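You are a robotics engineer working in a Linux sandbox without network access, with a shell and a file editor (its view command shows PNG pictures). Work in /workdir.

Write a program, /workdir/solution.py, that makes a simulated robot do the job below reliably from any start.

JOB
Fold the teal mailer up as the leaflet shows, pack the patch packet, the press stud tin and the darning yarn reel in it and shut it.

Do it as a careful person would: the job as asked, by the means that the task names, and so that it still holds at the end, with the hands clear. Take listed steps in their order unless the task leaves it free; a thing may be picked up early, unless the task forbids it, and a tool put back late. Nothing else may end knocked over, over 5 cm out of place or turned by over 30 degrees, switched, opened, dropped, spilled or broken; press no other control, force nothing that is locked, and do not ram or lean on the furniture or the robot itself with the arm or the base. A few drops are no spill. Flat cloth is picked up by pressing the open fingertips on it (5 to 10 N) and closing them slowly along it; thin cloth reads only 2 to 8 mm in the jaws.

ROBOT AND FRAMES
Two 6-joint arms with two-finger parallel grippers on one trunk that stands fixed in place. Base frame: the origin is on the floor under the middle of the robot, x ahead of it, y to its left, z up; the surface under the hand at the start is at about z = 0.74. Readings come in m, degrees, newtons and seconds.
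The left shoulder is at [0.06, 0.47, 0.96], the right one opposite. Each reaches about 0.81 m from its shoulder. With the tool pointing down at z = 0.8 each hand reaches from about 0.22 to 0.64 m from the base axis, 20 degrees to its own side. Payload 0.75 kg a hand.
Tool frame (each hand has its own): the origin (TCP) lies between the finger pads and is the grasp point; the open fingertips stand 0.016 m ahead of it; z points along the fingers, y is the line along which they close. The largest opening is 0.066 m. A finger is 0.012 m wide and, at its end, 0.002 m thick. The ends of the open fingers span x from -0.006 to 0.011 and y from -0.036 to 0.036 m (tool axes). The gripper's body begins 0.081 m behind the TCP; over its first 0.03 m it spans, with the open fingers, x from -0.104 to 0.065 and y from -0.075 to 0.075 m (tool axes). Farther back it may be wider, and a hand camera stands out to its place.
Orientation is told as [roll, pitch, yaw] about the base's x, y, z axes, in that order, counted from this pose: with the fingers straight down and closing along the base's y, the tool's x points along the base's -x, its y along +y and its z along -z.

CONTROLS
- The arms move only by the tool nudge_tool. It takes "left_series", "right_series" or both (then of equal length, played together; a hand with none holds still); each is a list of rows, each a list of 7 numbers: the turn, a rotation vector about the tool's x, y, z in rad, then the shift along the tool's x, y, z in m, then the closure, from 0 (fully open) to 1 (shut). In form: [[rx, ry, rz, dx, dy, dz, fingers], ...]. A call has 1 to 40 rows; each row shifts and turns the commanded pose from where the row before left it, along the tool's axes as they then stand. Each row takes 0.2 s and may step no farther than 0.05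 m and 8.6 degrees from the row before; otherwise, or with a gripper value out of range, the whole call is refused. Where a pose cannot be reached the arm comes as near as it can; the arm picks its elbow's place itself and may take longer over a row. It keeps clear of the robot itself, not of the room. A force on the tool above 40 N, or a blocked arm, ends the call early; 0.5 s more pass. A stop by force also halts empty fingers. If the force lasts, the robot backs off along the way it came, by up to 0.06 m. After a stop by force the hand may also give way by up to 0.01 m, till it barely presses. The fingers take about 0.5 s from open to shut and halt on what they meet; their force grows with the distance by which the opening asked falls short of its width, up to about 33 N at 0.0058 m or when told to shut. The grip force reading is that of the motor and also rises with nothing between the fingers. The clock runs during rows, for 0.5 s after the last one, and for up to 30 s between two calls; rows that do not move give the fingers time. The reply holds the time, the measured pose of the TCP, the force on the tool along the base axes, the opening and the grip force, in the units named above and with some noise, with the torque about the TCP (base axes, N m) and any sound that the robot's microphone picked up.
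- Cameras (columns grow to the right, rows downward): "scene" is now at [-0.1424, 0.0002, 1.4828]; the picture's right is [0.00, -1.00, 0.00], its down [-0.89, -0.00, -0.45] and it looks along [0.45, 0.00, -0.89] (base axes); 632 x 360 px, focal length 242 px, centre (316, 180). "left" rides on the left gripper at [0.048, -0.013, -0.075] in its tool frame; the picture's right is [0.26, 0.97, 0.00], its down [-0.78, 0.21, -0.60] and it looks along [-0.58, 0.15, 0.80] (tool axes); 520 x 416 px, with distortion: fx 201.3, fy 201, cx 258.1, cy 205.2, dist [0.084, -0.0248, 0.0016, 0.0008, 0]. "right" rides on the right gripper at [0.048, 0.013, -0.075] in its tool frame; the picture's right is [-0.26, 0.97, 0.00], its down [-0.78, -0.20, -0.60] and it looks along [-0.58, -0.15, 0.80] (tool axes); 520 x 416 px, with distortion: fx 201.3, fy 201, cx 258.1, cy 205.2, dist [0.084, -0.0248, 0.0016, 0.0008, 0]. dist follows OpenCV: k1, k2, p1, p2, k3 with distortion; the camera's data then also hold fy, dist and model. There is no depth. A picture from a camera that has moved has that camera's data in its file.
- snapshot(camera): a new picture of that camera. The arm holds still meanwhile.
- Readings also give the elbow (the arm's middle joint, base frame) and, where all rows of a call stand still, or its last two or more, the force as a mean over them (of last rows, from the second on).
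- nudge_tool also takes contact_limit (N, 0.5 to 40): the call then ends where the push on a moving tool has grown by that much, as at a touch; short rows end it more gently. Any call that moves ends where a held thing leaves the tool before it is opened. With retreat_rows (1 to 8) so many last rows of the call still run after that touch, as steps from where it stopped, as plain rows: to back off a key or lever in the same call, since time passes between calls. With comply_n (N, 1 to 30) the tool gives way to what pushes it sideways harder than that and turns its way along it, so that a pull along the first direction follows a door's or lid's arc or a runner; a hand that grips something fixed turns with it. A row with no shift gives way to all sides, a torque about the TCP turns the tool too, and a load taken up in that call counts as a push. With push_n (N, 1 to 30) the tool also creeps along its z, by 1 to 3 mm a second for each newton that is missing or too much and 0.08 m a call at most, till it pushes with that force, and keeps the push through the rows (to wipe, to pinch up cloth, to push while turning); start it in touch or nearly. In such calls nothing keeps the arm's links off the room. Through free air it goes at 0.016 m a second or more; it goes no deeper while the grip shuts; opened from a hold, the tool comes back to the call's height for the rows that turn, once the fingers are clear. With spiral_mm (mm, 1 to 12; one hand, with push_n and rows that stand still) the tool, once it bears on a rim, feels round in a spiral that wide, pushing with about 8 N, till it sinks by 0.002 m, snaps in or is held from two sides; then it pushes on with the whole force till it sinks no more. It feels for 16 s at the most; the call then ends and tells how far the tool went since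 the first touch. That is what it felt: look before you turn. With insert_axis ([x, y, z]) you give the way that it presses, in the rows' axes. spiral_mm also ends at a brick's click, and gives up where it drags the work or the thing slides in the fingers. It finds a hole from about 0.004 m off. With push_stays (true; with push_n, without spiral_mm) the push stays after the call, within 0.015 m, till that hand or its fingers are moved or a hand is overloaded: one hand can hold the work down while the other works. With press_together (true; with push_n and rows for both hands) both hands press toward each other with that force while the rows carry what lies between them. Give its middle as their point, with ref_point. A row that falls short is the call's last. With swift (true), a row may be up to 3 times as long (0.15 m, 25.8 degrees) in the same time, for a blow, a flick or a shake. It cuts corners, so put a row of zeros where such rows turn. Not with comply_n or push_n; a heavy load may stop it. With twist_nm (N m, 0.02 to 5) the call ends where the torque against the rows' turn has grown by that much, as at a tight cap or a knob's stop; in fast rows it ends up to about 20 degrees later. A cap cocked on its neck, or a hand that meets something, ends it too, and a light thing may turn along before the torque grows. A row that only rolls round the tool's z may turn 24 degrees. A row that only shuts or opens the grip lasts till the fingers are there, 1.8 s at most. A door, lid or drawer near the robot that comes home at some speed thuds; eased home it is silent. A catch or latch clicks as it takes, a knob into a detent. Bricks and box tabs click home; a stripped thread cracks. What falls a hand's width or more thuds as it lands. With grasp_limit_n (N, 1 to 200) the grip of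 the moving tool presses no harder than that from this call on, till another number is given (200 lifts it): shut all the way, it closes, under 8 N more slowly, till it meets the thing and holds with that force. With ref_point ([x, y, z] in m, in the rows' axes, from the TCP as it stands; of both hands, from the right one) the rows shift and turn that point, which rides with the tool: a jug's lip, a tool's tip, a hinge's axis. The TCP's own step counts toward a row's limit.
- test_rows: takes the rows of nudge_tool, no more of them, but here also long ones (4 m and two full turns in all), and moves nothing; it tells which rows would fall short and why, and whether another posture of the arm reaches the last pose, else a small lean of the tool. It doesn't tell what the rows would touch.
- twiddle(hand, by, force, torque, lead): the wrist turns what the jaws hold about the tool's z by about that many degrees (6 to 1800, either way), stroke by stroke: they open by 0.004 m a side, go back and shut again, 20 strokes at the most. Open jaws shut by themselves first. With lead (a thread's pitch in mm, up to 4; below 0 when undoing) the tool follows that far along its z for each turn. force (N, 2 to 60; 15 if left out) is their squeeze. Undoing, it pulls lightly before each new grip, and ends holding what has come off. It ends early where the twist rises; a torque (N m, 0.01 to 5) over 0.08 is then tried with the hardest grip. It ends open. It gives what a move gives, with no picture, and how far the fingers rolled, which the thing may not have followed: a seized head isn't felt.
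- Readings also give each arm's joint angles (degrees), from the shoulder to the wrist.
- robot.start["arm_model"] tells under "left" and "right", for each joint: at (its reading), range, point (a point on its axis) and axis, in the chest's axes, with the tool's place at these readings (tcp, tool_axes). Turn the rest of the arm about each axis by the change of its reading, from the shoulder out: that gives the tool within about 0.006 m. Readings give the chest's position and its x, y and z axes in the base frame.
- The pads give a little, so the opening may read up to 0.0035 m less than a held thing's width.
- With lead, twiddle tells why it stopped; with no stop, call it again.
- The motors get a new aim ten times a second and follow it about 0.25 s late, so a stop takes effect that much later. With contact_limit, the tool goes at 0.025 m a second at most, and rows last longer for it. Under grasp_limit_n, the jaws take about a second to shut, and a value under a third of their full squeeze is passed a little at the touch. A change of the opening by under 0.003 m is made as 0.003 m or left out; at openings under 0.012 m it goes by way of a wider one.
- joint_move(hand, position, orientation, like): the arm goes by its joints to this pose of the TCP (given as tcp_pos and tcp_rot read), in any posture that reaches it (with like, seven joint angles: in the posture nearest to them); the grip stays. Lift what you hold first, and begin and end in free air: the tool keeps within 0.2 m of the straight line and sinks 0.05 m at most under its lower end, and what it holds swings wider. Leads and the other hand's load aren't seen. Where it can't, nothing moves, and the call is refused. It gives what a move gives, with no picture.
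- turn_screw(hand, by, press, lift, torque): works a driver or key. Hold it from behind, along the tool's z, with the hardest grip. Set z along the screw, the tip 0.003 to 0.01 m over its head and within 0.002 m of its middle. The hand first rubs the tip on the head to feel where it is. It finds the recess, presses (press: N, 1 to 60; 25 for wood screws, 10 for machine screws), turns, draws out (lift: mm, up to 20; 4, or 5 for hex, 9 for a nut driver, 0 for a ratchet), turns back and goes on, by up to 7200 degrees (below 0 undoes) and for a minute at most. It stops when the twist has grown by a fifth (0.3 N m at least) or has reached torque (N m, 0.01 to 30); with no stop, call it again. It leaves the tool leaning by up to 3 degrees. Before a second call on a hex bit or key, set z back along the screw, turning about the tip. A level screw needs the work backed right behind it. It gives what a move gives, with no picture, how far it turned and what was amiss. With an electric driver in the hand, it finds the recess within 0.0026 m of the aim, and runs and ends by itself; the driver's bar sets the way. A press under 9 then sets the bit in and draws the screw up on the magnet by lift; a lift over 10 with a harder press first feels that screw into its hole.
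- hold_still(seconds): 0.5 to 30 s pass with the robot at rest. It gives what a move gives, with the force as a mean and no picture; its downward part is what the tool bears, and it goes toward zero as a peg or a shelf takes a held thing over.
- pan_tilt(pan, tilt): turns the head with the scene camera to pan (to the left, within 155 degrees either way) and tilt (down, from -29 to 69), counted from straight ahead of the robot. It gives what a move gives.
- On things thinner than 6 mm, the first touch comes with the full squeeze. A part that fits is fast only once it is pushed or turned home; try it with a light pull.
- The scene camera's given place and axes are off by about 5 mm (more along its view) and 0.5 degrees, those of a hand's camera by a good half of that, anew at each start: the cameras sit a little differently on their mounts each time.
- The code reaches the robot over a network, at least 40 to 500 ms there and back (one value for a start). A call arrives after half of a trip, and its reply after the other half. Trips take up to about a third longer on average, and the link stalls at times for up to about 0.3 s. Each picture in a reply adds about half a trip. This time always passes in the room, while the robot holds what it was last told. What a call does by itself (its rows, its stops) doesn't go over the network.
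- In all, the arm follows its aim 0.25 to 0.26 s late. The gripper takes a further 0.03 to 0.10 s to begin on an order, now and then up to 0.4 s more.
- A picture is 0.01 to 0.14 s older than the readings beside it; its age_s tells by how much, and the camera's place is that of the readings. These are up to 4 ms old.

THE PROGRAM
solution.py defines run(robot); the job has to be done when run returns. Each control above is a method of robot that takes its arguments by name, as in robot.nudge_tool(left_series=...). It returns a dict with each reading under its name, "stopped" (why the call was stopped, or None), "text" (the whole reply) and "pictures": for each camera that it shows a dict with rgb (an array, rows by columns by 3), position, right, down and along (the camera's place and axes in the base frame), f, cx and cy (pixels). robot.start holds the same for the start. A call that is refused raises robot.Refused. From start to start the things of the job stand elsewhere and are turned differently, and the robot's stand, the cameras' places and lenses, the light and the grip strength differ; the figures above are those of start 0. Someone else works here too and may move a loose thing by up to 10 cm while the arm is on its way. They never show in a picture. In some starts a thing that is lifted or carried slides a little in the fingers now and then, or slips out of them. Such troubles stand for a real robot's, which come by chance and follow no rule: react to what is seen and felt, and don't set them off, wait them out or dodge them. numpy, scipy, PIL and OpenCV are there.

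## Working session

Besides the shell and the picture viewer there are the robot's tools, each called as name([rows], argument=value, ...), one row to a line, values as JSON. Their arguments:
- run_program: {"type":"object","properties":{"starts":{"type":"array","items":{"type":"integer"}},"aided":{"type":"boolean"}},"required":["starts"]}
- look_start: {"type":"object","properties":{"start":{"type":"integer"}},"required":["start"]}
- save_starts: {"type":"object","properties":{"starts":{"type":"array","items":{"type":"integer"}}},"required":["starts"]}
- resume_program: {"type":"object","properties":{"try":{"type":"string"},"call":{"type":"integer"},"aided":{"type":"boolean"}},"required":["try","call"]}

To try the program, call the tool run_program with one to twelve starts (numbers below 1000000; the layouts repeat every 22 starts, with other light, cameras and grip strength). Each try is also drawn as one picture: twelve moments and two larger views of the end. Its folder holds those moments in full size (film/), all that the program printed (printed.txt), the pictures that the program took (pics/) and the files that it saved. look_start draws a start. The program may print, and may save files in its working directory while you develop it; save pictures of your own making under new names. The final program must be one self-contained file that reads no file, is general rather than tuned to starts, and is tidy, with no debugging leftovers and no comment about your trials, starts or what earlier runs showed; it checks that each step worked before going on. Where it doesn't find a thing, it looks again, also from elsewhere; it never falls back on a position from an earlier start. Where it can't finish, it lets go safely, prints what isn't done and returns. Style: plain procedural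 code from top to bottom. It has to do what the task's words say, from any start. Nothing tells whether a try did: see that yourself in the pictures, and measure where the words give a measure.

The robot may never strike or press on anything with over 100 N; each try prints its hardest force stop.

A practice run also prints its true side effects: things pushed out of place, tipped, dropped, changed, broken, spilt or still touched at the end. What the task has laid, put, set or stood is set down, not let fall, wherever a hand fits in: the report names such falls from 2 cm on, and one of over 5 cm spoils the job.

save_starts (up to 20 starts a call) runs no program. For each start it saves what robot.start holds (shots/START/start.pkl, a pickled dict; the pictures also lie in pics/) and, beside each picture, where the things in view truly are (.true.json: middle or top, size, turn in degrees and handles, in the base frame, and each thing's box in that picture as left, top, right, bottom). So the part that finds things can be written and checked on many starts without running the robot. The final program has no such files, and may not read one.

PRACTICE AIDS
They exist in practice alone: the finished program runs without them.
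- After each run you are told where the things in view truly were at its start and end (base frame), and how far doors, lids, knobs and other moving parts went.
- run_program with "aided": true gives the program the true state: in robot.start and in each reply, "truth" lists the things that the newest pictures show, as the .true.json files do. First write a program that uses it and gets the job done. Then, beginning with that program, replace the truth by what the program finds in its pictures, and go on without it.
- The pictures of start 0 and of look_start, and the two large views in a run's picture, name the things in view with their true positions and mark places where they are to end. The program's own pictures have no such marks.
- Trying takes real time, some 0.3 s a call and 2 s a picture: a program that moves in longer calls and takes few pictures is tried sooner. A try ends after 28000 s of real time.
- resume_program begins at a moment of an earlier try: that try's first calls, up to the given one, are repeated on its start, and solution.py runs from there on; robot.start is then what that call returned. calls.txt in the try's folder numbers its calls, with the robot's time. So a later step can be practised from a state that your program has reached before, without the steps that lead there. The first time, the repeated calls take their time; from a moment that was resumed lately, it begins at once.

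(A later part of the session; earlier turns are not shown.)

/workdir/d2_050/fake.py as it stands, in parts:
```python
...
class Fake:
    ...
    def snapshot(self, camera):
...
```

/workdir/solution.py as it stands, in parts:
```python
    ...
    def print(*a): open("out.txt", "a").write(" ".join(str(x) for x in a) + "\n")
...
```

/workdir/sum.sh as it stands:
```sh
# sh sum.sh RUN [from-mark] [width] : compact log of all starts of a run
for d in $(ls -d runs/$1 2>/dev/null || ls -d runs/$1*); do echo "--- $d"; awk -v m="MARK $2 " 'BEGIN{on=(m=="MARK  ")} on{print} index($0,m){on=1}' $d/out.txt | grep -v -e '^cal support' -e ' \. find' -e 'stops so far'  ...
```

```bash
cd /workdir && cp final_050.py solution.py && sh sum.sh 051 wings 230; grep -h "tuck err" runs/049*/out.txt | sed 's/  */ /g' | awk '{printf "%s | ", $0} NR%5==0{print ""}' | sed 's/ \. tuck err//g'
```

```text
--- runs/051_start33
#53 centre_tray t525 p [0.4 370.9 0 ] r [-0.1 -0.1 -1.2] front=91 back=90 lid=2? Lwing=95 Rwing=96 Ltop=94 Rtop=91 Linner=85 Rinner=88 ERR [-0.2 2.5 0 ] [0 0.1 0.2] Ltop-9 Rtop-5 Linner+8 Rinner+5 n 172
#54 pinch<crease_tuck t537 p [0.4 370.9 0 ] r [0.1 0 -1.1] front=90 back=90 Lwing=95 Rwing=96 Ltop=94? Rtop=91 Linner=85? Rinner=88 ERR [0.1 1.8 0.2] [0 0.1 0.1] Rtop-5 Rinner+5 n 233
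#55 pinch<crease_tuck t543 p [0.4 370.9 0.1] r [-0.1 0 -1.2] front=90 back=90 Lwing=95 Rwing=96 Ltop=94? Rtop=91 Linner=85? Rinner=88 ERR [0.4 1.6 0.1] [0 0.1 0.1] Rtop-5 Rinner+5 n 206
#56 crease_tuck t557 p [0.4 371.8 -0.1] r [0.1 -0.1 -0.4] front=90 back=90 lid=3 tuck=55 Lwing=95 Rwing=96 Ltop=94 Rtop=91 Linner=85 Rinner=88 ERR [-0.4 0.7 0.6] [-0.1 0 0.1] Ltop-9 Rtop-5 Linner+8 Rinner+5 n 258
== MARK tuck t 557.3
 tuck err [2 -2.1 2.6] 1.8992161556921423 41.79055319740314
 ITEM darning yarn reel [5.9 357.7 18 ] 46.0 0 t 567.4
#57 (tuck_in) t567 p [2.9 372.2 0 ] r [0.1 -0.1 0 ] front=90 back=91 lid=37 tuck=108 Lwing=95? Rwing=96 Ltop=94 Rtop=91 Linner=85 Rinner=88 
 tuck err [2.6 -3.9 0.6] [-0.7 0.3 -0.1]
#58 (tuck_in) t570 p [3.2 372.8 0 ] r [0.2 -0.2 -0.3] front=90 back=91 lid=51 tuck=114 Lwing=95? Rwing=96 Ltop=94? Rtop=91 Linner=85 Rinner=88 
 tuck err [2 -5.3 -1.9] [-0.8 0.5 0.1]
#59 (tuck_in) t573 p [2.6 373.5 0.1] r [0.2 -0.2 -0.6] front=90 back=91 lid=59 tuck=112 Lwing=95? Rwing=96 Ltop=94 Rtop=91 Linner=85 Rinner=88 
 >> stopped in row 4 (left hand): the held thing left the tool; the commanded pose is now the measured one
 tuck err [1.4 -2.7 1.7] [0.4 2.7 0.4]
#60 (tuck_in) t577 p [2.5 375.8 0 ] r [0 -0.1 -0.9] front=90 back=91 lid=65 tuck=111 Lwing=95? Rwing=96 Ltop=94 Rtop=91 Linner=85 Rinner=88 
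 tuck err [2 -4.9 -0.5] [0.5 3.2 0.6]
#61 (tuck_in) t579 p [2.9 376.3 -0.1] r [0.3 -0.1 -0.7] front=90 back=91 lid=71 tuck=110 Lwing=95? Rwing=96 Ltop=94 Rtop=91 Linner=85 Rinner=88 
#62 (press_lid) t581 p [2.9 375.9 0 ] r [0.1 -0.2 -1 ] front=89 back=91 lid=70 tuck=103 Lwing=95? Rwing=96 Ltop=94? Rtop=91 Linner=85 Rinner=88 
#63 (press_lid) t589 p [2.1 375.4 0 ] r [0.3 -0.1 -1.2] front=89 back=91 lid=92 tuck=88 Lwing=95? Rwing=96 Ltop=94? Rtop=91 Linner=85 Rinner=88 
#64 press_lid t597 p [2.1 375.5 0 ] r [0.4 -0.1 -1.3] front=89 back=91 lid=92 tuck=88 Lwing=95? Rwing=96 Ltop=94 Rtop=91 Linner=85 Rinner=88 ERR [0.1 0.9 0.5] [-0.6 0 0 ] back+3 Rwing-6 Ltop-9 Rtop-5 Linner+8 Rinner+5 n 385
== MARK shut t 602.1
The mailer is folded, packed and shut.
--- runs/051_start38
#53 centre_tray t637 p [7.7 373.8 0 ] r [0 0 1.1] front=90 back=90 Lwing=94 Rwing=97 Rtop=95 Rinner=85 ERR [-0.4 3.4 0 ] [0 0.1 0.4] Ltop-3 Rtop-9 Rinner+8 n 174
#54 pinch<crease_tuck t650 p [7.7 373.3 0.1] r [0.1 0.1 0.8] front=90 back=90 Lwing=94 Rwing=97 Rtop=95 Rinner=85 ERR [0.1 2.3 0.1] [0 0.1 0.1] Rtop-9 Rinner+8 n 244
#55 pinch<crease_tuck t656 p [8.1 373.5 0.5] r [0.3 -0.1 0.7] front=90 back=90 Lwing=94? Rwing=97 Rtop=95 Rinner=85 ERR [0.2 2.9 -0.1] [-0.1 0.2 -0.1] Rtop-9 Rinner+8 n 217
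#56 crease_tuck t671 p [5.8 373.4 0.2] r [0 0 0.8] front=90 back=91 tuck=56 Lwing=94? Rwing=97 Rtop=94 Rinner=85 ERR [0.3 1.9 -0.2] [-0.1 -0.1 0 ] Ltop-3 Rtop-9 Rinner+8 n 231
== MARK tuck t 671.3
 tuck err [1.8 -2.1 4.6] 0.008909408822386888 43.29458797668346
#57 (tuck_in) t682 p [7.3 373.7 0.2] r [0.1 0.1 1 ] front=90 back=91 lid=40 tuck=102 Lwing=94? Rwing=97 Rtop=94 Rinner=85 
 tuck err [2.1 -4.4 0.3] [-0.9 0.5 3.6]
 ITEM press stud tin [43.1 402.9 13 ] 37.0 0 t 686.1
#58 (tuck_in) t686 p [5.6 375.4 0.2] r [0.1 0 0.1] front=90 back=91 lid=53 tuck=108 Lwing=94? Rwing=97 Rtop=94 Rinner=85 
 tuck err [1.1 -5.2 -2.8] [-0.3 1.2 4.4]
 ITEM darning yarn reel [10.8 369.2 18 ] -102.0 0 t 689.4
#59 (tuck_in) t689 p [4.7 376.8 0.2] r [0.2 0 -0.2] front=90 back=91 lid=61 tuck=108 Lwing=94? Rwing=97 Rtop=94 Rinner=85 
 tuck err [0.4 -4.5 -1.3] [-0.3 1.9 4.9]
#60 (tuck_in) t691 p [4.4 377.7 0.2] r [0.2 0.1 -0.9] front=90 back=91 lid=68 tuck=108 Lwing=94? Rwing=97 Rtop=94 Rinner=85 
 tuck err [1.5 -4.6 -0.3] [-0.1 2.1 5.1]
#61 (tuck_in) t693 p [5.1 378.3 0.2] r [0.4 0.1 -0.9] front=90 back=91 lid=71 tuck=108 Lwing=94? Rwing=97 Rtop=94 Rinner=85 
 ITEM press stud tin [48.9 374.9 13 ] 29.0 0 t 696.9
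 ITEM darning yarn reel [11.7 350.2 18 ] -107.0 0 t 696.9
#62 (press_lid) t696 p [7.5 353.3 0.2] r [0.2 0.1 -4.9] front=89 back=91 lid=62 tuck=104 Lwing=94? Rwing=97 Rtop=94 Rinner=85 
#63 (press_lid) t704 p [7.4 353.3 0.2] r [0.4 0.1 -5 ] front=89 back=91 lid=92 tuck=88 Lwing=94? Rwing=97 Rtop=94 Rinner=85 
#64 press_lid t713 p [6.7 352.4 0.2] r [0.4 0 -4.9] front=89 back=91 lid=92 tuck=88 Lwing=94? Rwing=97 Rtop=94 Rinner=85 ERR [0.1 1.3 0.5] [-0.5 0 -0.1] back+4 lid-58 tuck-20 Rwing-7 Ltop-3 Rtop-9 Rinner+8 n 333
Trouble: the lid does not stay shut
#65 (attempt) t719 p [6.7 352.4 0.2] r [0.4 0 -4.9] front=89 back=91 lid=92 tuck=88? Lwing=94? Rwing=97? Rtop=94 Rinner=85? 
== MARK trouble t 719.2
#66 look_afresh t735 p [6.6 352.5 0.2] r [0.3 0.1 -4.9] front=89 back=91 lid=92 tuck=88 Lwing=94? Rwing=97 Rtop=94 Rinner=85? ERR [0.4 1.5 0.3] [-0.3 -0.3 -0.3] back+4 lid-59 tuck-20 Rwing-7 Ltop-3 Rtop-9 n 294
#67 look_afresh t735 p [6.6 352.5 0.2] r [0.3 0.1 -4.9] front=89 back=91 lid=92 tuck=88 Lwing=94? Rwing=97 Rtop=94 Rinner=85? ERR [0.2 1.5 0.3] [-0.2 -0.1 -0.2] back+5 lid-50 tuck-86 Rwing-7 Ltop-3 Rtop-9 n 262
#68 centre_tray t735 p [6.6 352.5 0.2] r [0.3 0.1 -4.9] front=89 back=91 lid=92 tuck=88 Lwing=94? Rwing=97 Rtop=94 Rinner=85? ERR [0.2 3.1 -0.2] [-0.3 0 0 ] back+5 lid-51 tuck-86 Rwing-7 Ltop-3 Rtop-9 n 170
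#69 pinch<hold_front t746 p [6.6 352.4 0.1] r [0.3 0.1 -4.9] front=89 back=91 lid=92 tuck=88 Lwing=93 Rwing=97 Rtop=94 Rinner=85 ERR [0 1.4 0.5] [-0.2 0.1 0 ] back+5 lid-33 tuck-86 Lwing-3 Rwing-7 Ltop-3 Rtop-9 Rinner+8 n 290
 >> stopped in row 3 (left hand): the force on the tool passed its limit at 40 N (the readings are from after the stop); the commanded pose is now the measured one
Trouble: a move was cut short
#70 (attempt) t751 p [50.1 363.9 0.1] r [0.3 0.1 -4.3] front=89 back=91 lid=92 tuck=88 Lwing=93 Rwing=97 Rtop=94 Rinner=85 
== MARK trouble t 751.3
#71 look_afresh t771 p [50.1 364.1 0.3] r [0.4 0 -4.2] front=89 back=91 lid=92 tuck=88 Lwing=93 Rwing=97 Rtop=94 Rinner=85 ERR [0.2 1.8 -0.1] [-0.4 -0.5 -0.8] back+5 lid-52 tuck-84 Lwing-3 Rwing-7 Ltop-3 Rtop-9 Rinner+8 n 246
#72 look_afresh t771 p [50.1 364.1 0.3] r [0.4 0 -4.2] front=89 back=91 lid=92 tuck=88 Lwing=93? Rwing=97? Rtop=94 Rinner=85? ERR [0.3 1.9 -0.1] [-0.4 -0.5 -0.9] back+5 lid-50 tuck-88 Ltop-3 Rtop-9 n 254
#73 centre_tray t771 p [50.1 364.1 0.3] r [0.4 0 -4.2] front=89 back=91 lid=92 tuck=88 Lwing=93? Rwing=97? Rtop=94 Rinner=85? ERR [0.2 3.1 -0.3] [-0.4 -0.1 -0.2] back+5 lid-50 tuck-88 Ltop-3 Rtop-9 n 164
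#74 pinch<hold_front t781 p [50.1 364 0.1] r [0.3 0.1 -4.3] front=89 back=91 lid=92 tuck=88 Lwing=93? Rwing=97 Rtop=94 Rinner=85 ERR [0.5 1.2 0.4] [-0.2 -0.2 -0.2] back+5 lid-30 tuck-88 Rwing-7 Ltop-3 Rtop-9 Rinner+8 n 234
 >> stopped in row 3 (right hand): the force on the tool passed its limit at 40 N (the readings are from after the stop); the commanded pose is now the measured one
Trouble: a move was cut short
#75 (attempt) t785 p [9.5 380.5 0 ] r [0.1 0.1 -4.5] front=89 back=91 lid=92 tuck=88 Lwing=93? Rwing=97 Rtop=94 Rinner=85 
== MARK trouble t 785.9
#76 look_afresh t805 p [9.7 380.8 0.2] r [0.2 0.1 -4.5] front=89 back=91 lid=92 tuck=88 Lwing=93? Rwing=97 Rtop=94 Rinner=85 ERR [0.1 2.2 0.2] [-0.3 -0.4 -0.3] back+5 lid-43 tuck-88 Rwing-7 Ltop-3 Rtop-9 Rinner+8 n 273
#77 look_afresh t805 p [9.7 380.8 0.2] r [0.2 0.1 -4.5] front=89 back=91 lid=92 tuck=88? Lwing=93? Rwing=97? Rtop=94 Rinner=85? ERR [0.2 2.4 0.1] [-0.3 -0.4 -0.5] back+5 lid-44 Ltop-3 Rtop-9 n 248
#78 centre_tray t805 p [9.7 380.8 0.2] r [0.2 0.1 -4.5] front=89 back=91 lid=92 tuck=88? Lwing=93? Rwing=97? Rtop=94 Rinner=85? ERR [-0.2 3.3 -0.2] [-0.3 -0.1 0 ] back+5 lid-45 Ltop-3 Rtop-9 n 174
 tuck err [2 1.3 -1.3] 46.93019689763205 -12.6949766773808
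#79 (tuck_in) t823 p [8.9 375.5 0.3] r [0.4 0.1 -6.1] front=89 back=91 lid=92 tuck=88? Lwing=93? Rwing=97? Rtop=94 Rinner=85? 
 tuck err [-0.2 -0.2 -0.9] [-0.6 -0.5 2.3]
#80 (tuck_in) t827 p [8.9 375.5 0.4] r [0.7 0.1 -6 ] front=89 back=91 lid=92 tuck=88? Lwing=93? Rwing=97? Rtop=94 Rinner=85? 
 tuck err [1 -0.6 1 ] [-1 -0.3 3.1]
#81 (tuck_in) t830 p [8.9 375.5 0.4] r [0.7 0.1 -6 ] front=89 back=91 lid=92 tuck=88? Lwing=93? Rwing=97? Rtop=94 Rinner=85? 
 tuck err [-1.9 -0.7 -2.4] [-1 -0.5 3.4]
#82 (tuck_in) t833 p [8.9 375.5 0.4] r [0.7 0.1 -6 ] front=89 back=91 lid=92 tuck=88? Lwing=93? Rwing=97? Rtop=94 Rinner=85? 
 tuck err [-0.6 -0.3 0.5] [-1.2 -0.5 3.8]
#83 (tuck_in) t835 p [8.9 375.5 0.4] r [0.7 0.1 -6 ] front=90 back=91 lid=92 tuck=88? Lwing=93? Rwing=97? Rtop=94 Rinner=85? 
#84 (press_lid) t838 p [10.9 361.1 0.3] r [0.4 0.1 -7.1] front=89 back=91 lid=92 tuck=88? Lwing=93? Rwing=97? Rtop=94 Rinner=85? 
#85 (press_lid) t846 p [12.6 361.8 0.2] r [0.3 0.1 -7 ] front=89 back=91 lid=92 tuck=88? Lwing=93? Rwing=97? Rtop=94 Rinner=85? 
#86 press_lid t855 p [11.8 361.3 0.1] r [0.5 0.1 -7.2] front=89 back=91 lid=92 tuck=88? Lwing=93? Rwing=97? Rtop=94 Rinner=85? ERR [0.1 1.5 0.5] [-0.6 0.1 0.3] back+4 lid-3 Ltop-3 Rtop-9 n 363
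== MARK shut t 860.3
The mailer is folded, packed and shut.
 [ 2.3 -6.5 -1.7] [-0.6 2. 4.8] |  [ 2.1 -5.3 -2. ] [-0.3 3.1 5.6] |  [ 1.5 -4.7 0.5] [-0.4 3.6 6.1] |  [ 2.5 -5.5 0. ] [-0.5 3.7 6.3] |  [ 3.3 -5.1 -0.3] [-0.1 2.1 6.8] | 
 [ 1.2 -3.3 -1.3] [0.8 3. 7. ] |  [ 1.7 -2.9 0.4] [0.8 3.1 7.2] |  [ 1.7 -3.5 0.6] [0.8 3. 7.4] |  [ 2.5 -3.3 -0.7] [-0. 0.7 5.2] |  [ 0. -3. -0.3] [-0.2 1.6 7.5] | 
 [ 2.2 -3.5 -0.8] [-0. 2.2 8.1] |  [ 1.8 -3.8 -0.9] [-0. 2.5 8.6] |  [ 2.1 -3.3 -1.4] [-0.4 1.1 4.8] |  [ 1.4 -2.5 -0.8] [-0.2 1.8 5.3] |  [ 1.5 -2.4 0. ] [-0.1 2. 5.6] | 
 [ 1.9 -2.4 0.7] [-0.1 2.1 5.7] |  [ 3.2 -5.6 -2.1] [-2.8 -0. 3.6] |  [ 2. -3.2 1.9] [-2.7 0.6 4. ] |  [ 2. -4.2 -0.1] [-2.4 1. 4.5] |  [ 1.9 -4.2 0.7] [-2.3 1.2 4.7] | 
 [ 3. -3.7 -0. ] [0.2 1.1 0.6] |  [ 1.6 -3.5 -0.2] [0.4 1.3 0.5] |  [-0.4 -4.7 -2.7] [0.4 1.5 0.5] |  [ 0. -4.7 -2. ] [0.4 1.6 0.4] |  [ 3. -5. -0.4] [-0.5 0.1 -2.2] | 
 [ 2.2 -3.3 0.3] [ 0. 0.6 -2.4] |  [ 2.2 -3.8 -1.2] [ 0.3 0.9 -2.5] |  [ 2.4 -4. -1.1] [ 0.4 0.9 -2.6] |  [ 2.8 -5.8 -2.1] [-0.8 3.9 11.9] |  [ 2.6 -4.5 -0.6] [-0.6 4.3 12. ] | 
 [ 2.4 -4.1 0.9] [-0.6 4.3 12.1] |  [ 2.2 -4.9 0.6] [-0.6 4.3 12.1] |  [ 1.6 -2.2 1.9] [ 0.4 1.6 -0.1] |  [ 1.6 -2.9 -1.3] [ 0.5 1.8 -0.3] |  [ 0.2 -3.1 -0.4] [ 0.4 1.8 -0.4] | 
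 [-0.1 -4.3 0.5] [ 0.3 1.7 -0.5] |  [ 1.9 -3.4 -1.4] [-3. 3.3 11.8] |  [ 2. -2.2 -0.1] [-2.9 3.8 11.8] |  [ 0.4 -3. -1.8] [-2.6 4. 11.8] |  [-0.2 -3. -2.2] [-2.5 4.1 11.7] | 
```

```bash
cd /workdir && python3 lv.py 051_start38 64 66 c=3 s=0.9 && cat lv.py pv.py
```

```text
# python3 lv.py RUN idx... [c=cols] [s=scale] [o: overlay estimate] [t: overlay truth] -> v/a.png ; idx may be f3 for a film frame
import sys
exec(open('/workdir/d2/vt.py').read())
a=sys.argv[1:]; L=load(a[0]); cols=3; sc=1.0; ov=None; ims=[]
for x in a[1:]:
    if x.startswith('c='): cols=int(x[2:])
    elif x.startswith('s='): sc=float(x[2:])
    elif x in 'ot': ov={'o':'box','t':'true'}[x]
for x in a[1:]:
    if x[0]=='f': ims.append(cv2.resize(cv2.imread(sorted(glob.glob(rundir(a[0])+'/film/*'))[int(x[1:])]),(520,416)))
    if not x[0].isdigit(): continue
    i,_,j=x.partition('.'); e=L[int(i)]
    for k,v in enumerate(views_of(a[0],e,L)):
        if j and str(k) not in j: continue
        ims.append(plain(v,e['box'],e.get(ov) if ov else None,"%s %s"%(i,e['tag'])))
sheet(ims,cols,sc)
# python3 pv.py RUN picno... [c=] -> v/a.png (scene pictures are cropped to the work area and enlarged)
import sys,glob,cv2,numpy as np
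d=glob.glob('/workdir/runs/'+sys.argv[1])[0]; c=4; ims=[]
for a in sys.argv[2:]:
    if a.startswith('c='): c=int(a[2:]); continue
    f=glob.glob(d+'/pics/%03d_*.png'%int(a))[0]; im=cv2.imread(f)
    im=cv2.resize(im[110:270,216:416],(400,320),interpolation=cv2.INTER_CUBIC) if 'scene' in f else cv2.resize(im[::-1,::-1],(400,320))
    cv2.putText(im,f.split('/')[-1][:-4],(4,16),0,0.55,(0,255,255),1); ims.append(im)
while len(ims)%c: ims.append(0*ims[0])
cv2.imwrite('/workdir/v/a.png',np.vstack([np.hstack(ims[i:i+c]) for i in range(0,len(ims),c)]))
```

View /workdir/v/a.png

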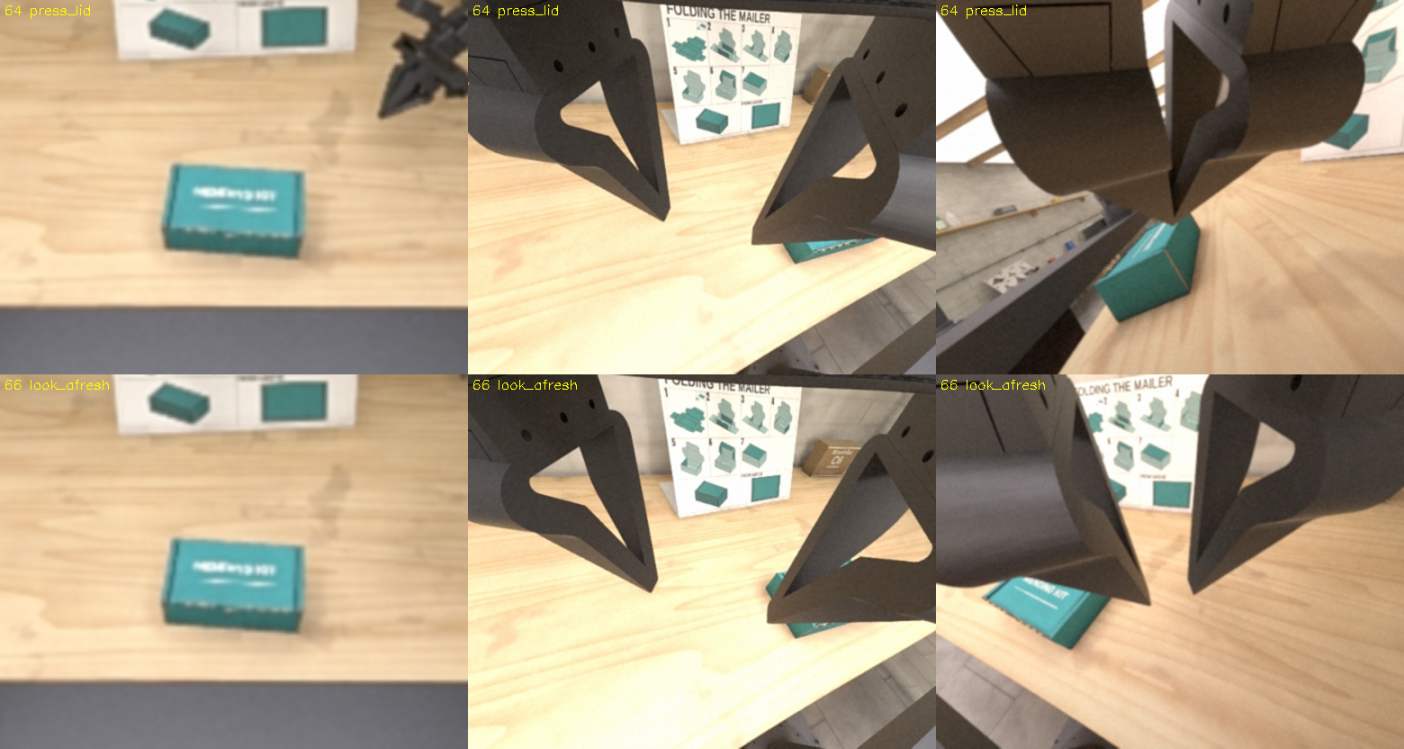

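```bash
cd /workdir && d=runs/050_start33; ls $d; cat $d/printed.txt | head; wc -l $d/calls.txt; grep -n "" $d/calls.txt | sed -n '325,400p' | cut -c1-220
```

```text
calls.txt
film
film.png
pics
printed.txt
solution.py
Trouble: the tuck flap is caught on the front wall
Trouble: a move was cut short
Trouble: a move was cut short
Trouble: a move was cut short
Not done: shut the lid
399 runs/050_start33/calls.txt
325:325 601.7 s nudge_tool
326:326 605.8 s nudge_tool
327:327 606.8 s joint_move
328:328 607.7 s joint_move
329:329 609.4 s nudge_tool
330:330 610.4 s nudge_tool
331:331 611.7 s nudge_tool
332:332 618.6 s nudge_tool
333:333 619.6 s joint_move
334:334 621.3 s nudge_tool
335:335 622.3 s nudge_tool
336:336 623.6 s nudge_tool
337:337 628.9 s nudge_tool
338:338 629.2 s snapshot
339:339 629.5 s snapshot
340:340 629.9 s snapshot
341:341 630.8 s snapshot
342:342 631.2 s snapshot
343:343 631.5 s snapshot
344:344 632.4 s snapshot
345:345 634.3 s nudge_tool
346:346 638.0 s nudge_tool
347:347 638.2 s snapshot
348:348 638.6 s snapshot
349:349 640.0 s nudge_tool
350:350 640.2 s snapshot
351:351 640.6 s snapshot
352:352 642.0 s nudge_tool
353:353 642.3 s snapshot
354:354 642.6 s snapshot
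355:355 644.1 s nudge_tool
356:356 645.4 s nudge_tool
357:357 646.5 s nudge_tool
358:358 647.4 s joint_move
359:359 648.3 s joint_move
360:360 650.0 s nudge_tool
361:361 651.0 s nudge_tool
362:362 652.5 s nudge_tool
363:363 658.5 s nudge_tool
364:364 659.5 s joint_move
365:365 661.3 s nudge_tool
366:366 662.2 s nudge_tool
367:367 663.5 s nudge_tool
368:368 665.7 s nudge_tool
369:369 665.9 s snapshot
370:370 666.2 s snapshot
371:371 666.6 s snapshot
372:372 667.4 s snapshot
373:373 667.8 s snapshot
374:374 668.1 s snapshot
375:375 669.0 s snapshot
376:376 670.7 s nudge_tool
377:377 674.5 s nudge_tool
378:378 674.7 s snapshot
379:379 675.0 s snapshot
380:380 676.7 s nudge_tool
381:381 676.9 s snapshot
382:382 677.3 s snapshot
383:383 679.0 s nudge_tool
384:384 679.2 s snapshot
385:385 679.5 s snapshot
386:386 681.0 s nudge_tool
387:387 682.3 s nudge_tool
388:388 683.4 s nudge_tool
389:389 684.4 s joint_move
390:390 685.3 s joint_move
391:391 686.8 s nudge_tool
392:392 687.7 s nudge_tool
393:393 689.0 s nudge_tool
394:394 691.2 s nudge_tool
395:395 692.1 s joint_move
396:396 693.8 s nudge_tool
397:397 694.8 s nudge_tool
398:398 696.1 s nudge_tool
399:399 701.5 s nudge_tool
```

```bash
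cd /workdir && d=runs/050_start33; sed -n '280,326p' $d/calls.txt | tr '\n' ';'; echo; ls $d/pics | grep png | sed -n '150,215p' | tr '\n' ' '
```

```text
280 519.5 s nudge_tool;281 523.7 s hold_still;282 526.9 s nudge_tool;283 527.2 s snapshot;284 527.6 s snapshot;285 527.9 s snapshot;286 528.8 s snapshot;287 533.0 s nudge_tool;288 534.7 s nudge_tool;289 539.7 s nudge_tool;290 540.0 s snapshot;291 540.3 s snapshot;292 542.0 s nudge_tool;293 544.1 s nudge_tool;294 544.4 s snapshot;295 544.8 s snapshot;296 549.6 s nudge_tool;297 553.3 s hold_still;298 555.4 s nudge_tool;299 557.6 s nudge_tool;300 557.8 s snapshot;301 558.2 s snapshot;302 558.5 s snapshot;303 560.9 s nudge_tool;304 567.9 s nudge_tool;305 569.2 s nudge_tool;306 570.3 s nudge_tool;307 571.3 s joint_move;308 573.0 s nudge_tool;309 573.9 s nudge_tool;310 575.2 s nudge_tool;311 581.1 s nudge_tool;312 582.1 s joint_move;313 583.8 s nudge_tool;314 584.8 s nudge_tool;315 586.1 s nudge_tool;316 591.6 s nudge_tool;317 591.8 s snapshot;318 592.2 s snapshot;319 592.5 s snapshot;320 593.4 s snapshot;321 593.8 s snapshot;322 594.1 s snapshot;323 594.9 s snapshot;324 600.0 s nudge_tool;325 601.7 s nudge_tool;326 605.8 s nudge_tool;
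369_scene.png 372_scene.png 373_left.png 375_scene.png 376_left.png 378_scene.png 379_left.png 394_scene.png 395_left.png 396_right.png 397_scene.png 398_left.png 399_right.png 400_scene.png 403_scene.png 404_right.png 406_scene.png 407_right.png 409_scene.png 410_right.png 
```

```bash
cd /workdir && cat > probe.py <<'EOF'
def run(robot):
    r = robot.snapshot(camera="scene"); robot.snapshot(camera="left"); robot.snapshot(camera="right")
    for t in r.get("truth", []):
        if t["name"] in ("teal mailer", "teal mailer lid", "teal mailer tuck flap", "teal mailer back wall"):
            print(t["name"], [round(1000 * v, 1) for v in t["centre"]], t.get("yaw"), t.get("now"))
    for k in ("t", "left_tcp_pos", "left_tcp_rot", "left_finger_gap", "left_ft_force", "right_tcp_pos", "right_ft_force"): print(k, robot.start[k])
    print(robot.start["text"][:300] if "stopped" in robot.start["text"] else "")
EOF
cp probe.py solution.py
```

```text
(no output)
```

resume_program(try="050_start33", call=303, aided=true)

```text
start 33: the program ran to its end; ended at 562 s after 3 calls; force stops 0; side effects: mk box back is still touched; picture: runs/052_start33/film.png
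truly, at the start (base frame, m): teal mailer middle [0.352, -0.044, 0.741], turned -81.0 degrees; patch packet middle [0.424, 0.344, 0.749], turned 31.0 degrees; teal mailer inside top [0.356, -0.043, 0.743], turned -81.0 degrees; press stud tin middle [0.365, -0.337, 0.75], turned -115.0 degrees; darning yarn reel middle [0.434, -0.323, 0.755], turned -104.0 degrees; teal mailer left outer wall middle [0.333, 0.077, 0.741], turned to -0.0 degrees (shut 90.0, open 0.0); teal mailer left wall top middle [0.328, 0.109, 0.741], turned to 0.0 degrees (shut 90.0, open 0.0); teal mailer left back ear middle [0.415, 0.081, 0.741], turned to 0.0 degrees (shut 90.0, open 0.0); teal mailer left inner wall middle [0.324, 0.141, 0.741], turned to 0.0 degrees (shut 90.0, open 0.0); teal mailer left front ear middle [0.254, 0.056, 0.741], turned to -0.0 degrees (shut 90.0, open 0.0); teal mailer back wall middle [0.434, -0.031, 0.741], turned to -0.0 degrees (shut 90.0, open 0.0); teal mailer front wall middle [0.27, -0.056, 0.741], turned to 0.0 degrees (shut 90.0, open 0.0); teal mailer left lid wing middle [0.499, 0.083, 0.741], turned to 0.0 degrees (shut 90.0, open 0.0); teal mailer lid middle [0.514, -0.019, 0.741], turned to -0.0 degrees (shut 90.0, open 0.0); teal mailer right front ear middle [0.288, -0.168, 0.741], turned to -0.0 degrees (shut 90.0, open 0.0); teal mailer right outer wall middle [0.37, -0.165, 0.741], turned to -0.0 degrees (shut 90.0, open 0.0)
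truly, at the end (base frame, m): teal mailer middle [0.374, 0.006, 0.741], turned -93.0 degrees; teal mailer inside top [0.378, 0.006, 0.743], turned -93.0 degrees; press stud tin middle [0.397, -0.03, 0.753], turned 47.0 degrees; darning yarn reel middle [0.359, 0.002, 0.758], turned 44.0 degrees; teal mailer back wall middle [0.428, 0.004, 0.771], turned to 90.4 degrees (shut 90.0, open 0.0); teal mailer tuck flap middle [0.401, 0.005, 0.918], turned to 55.1 degrees (shut 90.0, open 0.0); teal mailer lid middle [0.425, 0.004, 0.852], turned to 2.3 degrees (shut 90.0, open 0.0); teal mailer right back ear middle [0.399, -0.085, 0.769], turned to 89.5 degrees (shut 90.0, open 0.0); teal mailer right lid wing middle [0.399, -0.076, 0.852], turned to 91.7 degrees (shut 90.0, open 0.0); teal mailer right wall top middle [0.369, -0.084, 0.8], turned to 88.9 degrees (shut 90.0, open 0.0); teal mailer right inner wall middle [0.369, -0.08, 0.771], turned to 90.4 degrees (shut 90.0, open 0.0); teal mailer right outer wall middle [0.369, -0.087, 0.771], turned to 89.5 degrees (shut 90.0, open 0.0); teal mailer front wall middle [0.32, 0.009, 0.77], turned to 90.2 degrees (shut 90.0, open 0.0); mailer leaflet middle [0.748, 0.124, 0.873], turned -75.0 degrees
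truly, parts that move: teal mailer left outer wall turns from 90 (shut) to 0 (open) degrees: -0 at the start, -1.2 to 90.3 on the way, 89.5 at the end; teal mailer left wall top turns from 90 (shut) to 0 (open) degrees: 0 at the start, -0.1 to 98.8 on the way, 93.4 at the end; teal mailer left back ear turns from 90 (shut) to 0 (open) degrees: 0 at the start, -28.6 to 162.5 on the way, 89.5 at the end; teal mailer left inner wall turns from 90 (shut) to 0 (open) degrees: 0 at the start, 0 to 110.1 on the way, 85.9 at the end; teal mailer left front ear turns from 90 (shut) to 0 (open) degrees: -0 at the start, -0 to 162.7 on the way, 89.5 at the end; teal mailer back wall turns from 90 (shut) to 0 (open) degrees: -0 at the start, -0.7 to 140.5 on the way, 90.4 at the end; teal mailer front wall turns from 90 (shut) to 0 (open) degrees: 0 at the start, -3.8 to 91 on the way, 90.2 at the end; teal mailer left lid wing turns from 90 (shut) to 0 (open) degrees: 0 at the start, 0 to 166.7 on the way, 96.3 at the end
teal mailer [374.0, 6.0, 741.0] -93.0 None
teal mailer back wall [428.0, 4.0, 771.0] None 90.4
teal mailer tuck flap [401.0, 5.0, 918.0] None 55.1
teal mailer lid [425.0, 4.0, 852.0] None 2.3
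t 560.9
left_tcp_pos [0.3378, -0.0055, 0.9431]
left_tcp_rot [64.5, -8.3, -115.0]
left_finger_gap 0.0241
left_ft_force [4.8, -10.7, -5.3]
right_tcp_pos [0.4453, -0.0426, 0.818]
right_ft_force [15.8, 7.5, -7.0]
```

resume_program(try="050_start33", call=304, aided=true)

```text
start 33: the program ran to its end; ended at 569 s after 3 calls; force stops 0; side effects: mk box lid is still touched; picture: runs/053_start33/film.png
truly, at the start (base frame, m): teal mailer middle [0.352, -0.044, 0.741], turned -81.0 degrees; patch packet middle [0.424, 0.344, 0.749], turned 31.0 degrees; teal mailer inside top [0.356, -0.043, 0.743], turned -81.0 degrees; press stud tin middle [0.365, -0.337, 0.75], turned -115.0 degrees; darning yarn reel middle [0.434, -0.323, 0.755], turned -104.0 degrees; teal mailer left outer wall middle [0.333, 0.077, 0.741], turned to -0.0 degrees (shut 90.0, open 0.0); teal mailer left wall top middle [0.328, 0.109, 0.741], turned to 0.0 degrees (shut 90.0, open 0.0); teal mailer left back ear middle [0.415, 0.081, 0.741], turned to 0.0 degrees (shut 90.0, open 0.0); teal mailer left inner wall middle [0.324, 0.141, 0.741], turned to 0.0 degrees (shut 90.0, open 0.0); teal mailer left front ear middle [0.254, 0.056, 0.741], turned to -0.0 degrees (shut 90.0, open 0.0); teal mailer back wall middle [0.434, -0.031, 0.741], turned to -0.0 degrees (shut 90.0, open 0.0); teal mailer front wall middle [0.27, -0.056, 0.741], turned to 0.0 degrees (shut 90.0, open 0.0); teal mailer left lid wing middle [0.499, 0.083, 0.741], turned to 0.0 degrees (shut 90.0, open 0.0); teal mailer lid middle [0.514, -0.019, 0.741], turned to -0.0 degrees (shut 90.0, open 0.0); teal mailer right front ear middle [0.288, -0.168, 0.741], turned to -0.0 degrees (shut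 90.0, open 0.0); teal mailer right outer wall middle [0.37, -0.165, 0.741], turned to -0.0 degrees (shut 90.0, open 0.0)
truly, at the end (base frame, m): teal mailer middle [0.319, 0.004, 0.741], turned -95.0 degrees; patch packet middle [0.339, 0.044, 0.752], turned 176.0 degrees; teal mailer inside top [0.323, 0.004, 0.743], turned -95.0 degrees; press stud tin middle [0.344, -0.034, 0.753], turned 46.0 degrees; darning yarn reel middle [0.306, -0.001, 0.758], turned 42.0 degrees; teal mailer lid middle [0.365, 0.0, 0.851], turned to 6.7 degrees (shut 90.0, open 0.0); teal mailer tuck flap middle [0.337, 0.002, 0.919], turned to 43.6 degrees (shut 90.0, open 0.0); teal mailer right lid wing middle [0.337, -0.079, 0.849], turned to 91.6 degrees (shut 90.0, open 0.0); teal mailer back wall middle [0.372, -0.001, 0.771], turned to 91.3 degrees (shut 90.0, open 0.0); teal mailer right wall top middle [0.312, -0.086, 0.8], turned to 88.9 degrees (shut 90.0, open 0.0); teal mailer left wall top middle [0.327, 0.094, 0.799], turned to 93.3 degrees (shut 90.0, open 0.0); teal mailer right inner wall middle [0.312, -0.082, 0.771], turned to 90.4 degrees (shut 90.0, open 0.0); teal mailer front wall middle [0.266, 0.008, 0.77], turned to 90.2 degrees (shut 90.0, open 0.0); teal mailer left inner wall middle [0.327, 0.09, 0.771], turned to 86.0 degrees (shut 90.0, open 0.0); teal mailer left outer wall middle [0.327, 0.097, 0.771], turned to 89.5 degrees (shut 90.0, open 0.0); mailer leaflet middle [0.748, 0.124, 0.873], turned -75.0 degrees
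truly, parts that move: teal mailer left outer wall turns from 90 (shut) to 0 (open) degrees: -0 at the start, -0 to 89.5 on the way, 89.5 at the end; teal mailer left wall top turns from 90 (shut) to 0 (open) degrees: 0 at the start, 0 to 93.3 on the way, 93.3 at the end; teal mailer left back ear turns from 90 (shut) to 0 (open) degrees: 0 at the start, 0 to 0 on the way, 0 at the end; teal mailer left inner wall turns from 90 (shut) to 0 (open) degrees: 0 at the start, 0 to 86 on the way, 86 at the end; teal mailer left front ear turns from 90 (shut) to 0 (open) degrees: -0 at the start, -0 to -0 on the way, -0 at the end; teal mailer back wall turns from 90 (shut) to 0 (open) degrees: -0 at the start, -0 to 91.3 on the way, 91.3 at the end; teal mailer front wall turns from 90 (shut) to 0 (open) degrees: 0 at the start, 0 to 90.2 on the way, 90.2 at the end; teal mailer left lid wing turns from 90 (shut) to 0 (open) degrees: 0 at the start, 0 to 0 on the way, 0 at the end
teal mailer [319.0, 4.0, 741.0] -95.0 None
teal mailer lid [364.0, 0.0, 851.0] None 6.7
teal mailer tuck flap [337.0, 2.0, 919.0] None 43.6
teal mailer back wall [372.0, -1.0, 771.0] None 91.3
t 567.9
left_tcp_pos [0.3515, -0.0146, 0.8762]
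left_tcp_rot [29.9, 2.6, -93.7]
left_finger_gap 0.0298
left_ft_force [-5.5, 17.0, 1.7]
right_tcp_pos [0.4453, -0.0418, 0.8196]
right_ft_force [7.8, 3.8, -5.4]
```

```bash
cd /workdir && ls runs/052_start33/pics runs/053_start33/pics | grep png | tail -12; python3 - <<'EOF'
import cv2,glob,numpy as np
ims=[]
for r in ('052','053'):
    fs=sorted(glob.glob('/workdir/runs/%s_start33/pics/*.png'%r))[-3:]
    for f in fs:
        im=cv2.imread(f); im=cv2.resize(im[110:270,216:416],(520,416),interpolation=cv2.INTER_CUBIC) if 'scene' in f else im[::-1,::-1].copy()
        cv2.putText(im,r+f.split('/')[-1][:-4],(4,16),0,0.55,(0,255,255),1); ims.append(im)
cv2.imwrite('/workdir/v/a.png',cv2.resize(np.vstack([np.hstack(ims[:3]),np.hstack(ims[3:])]),None,fx=.85,fy=.85))
EOF
```

```text
346_scene.png
347_left.png
348_right.png
348_scene.png
349_left.png
350_right.png
```

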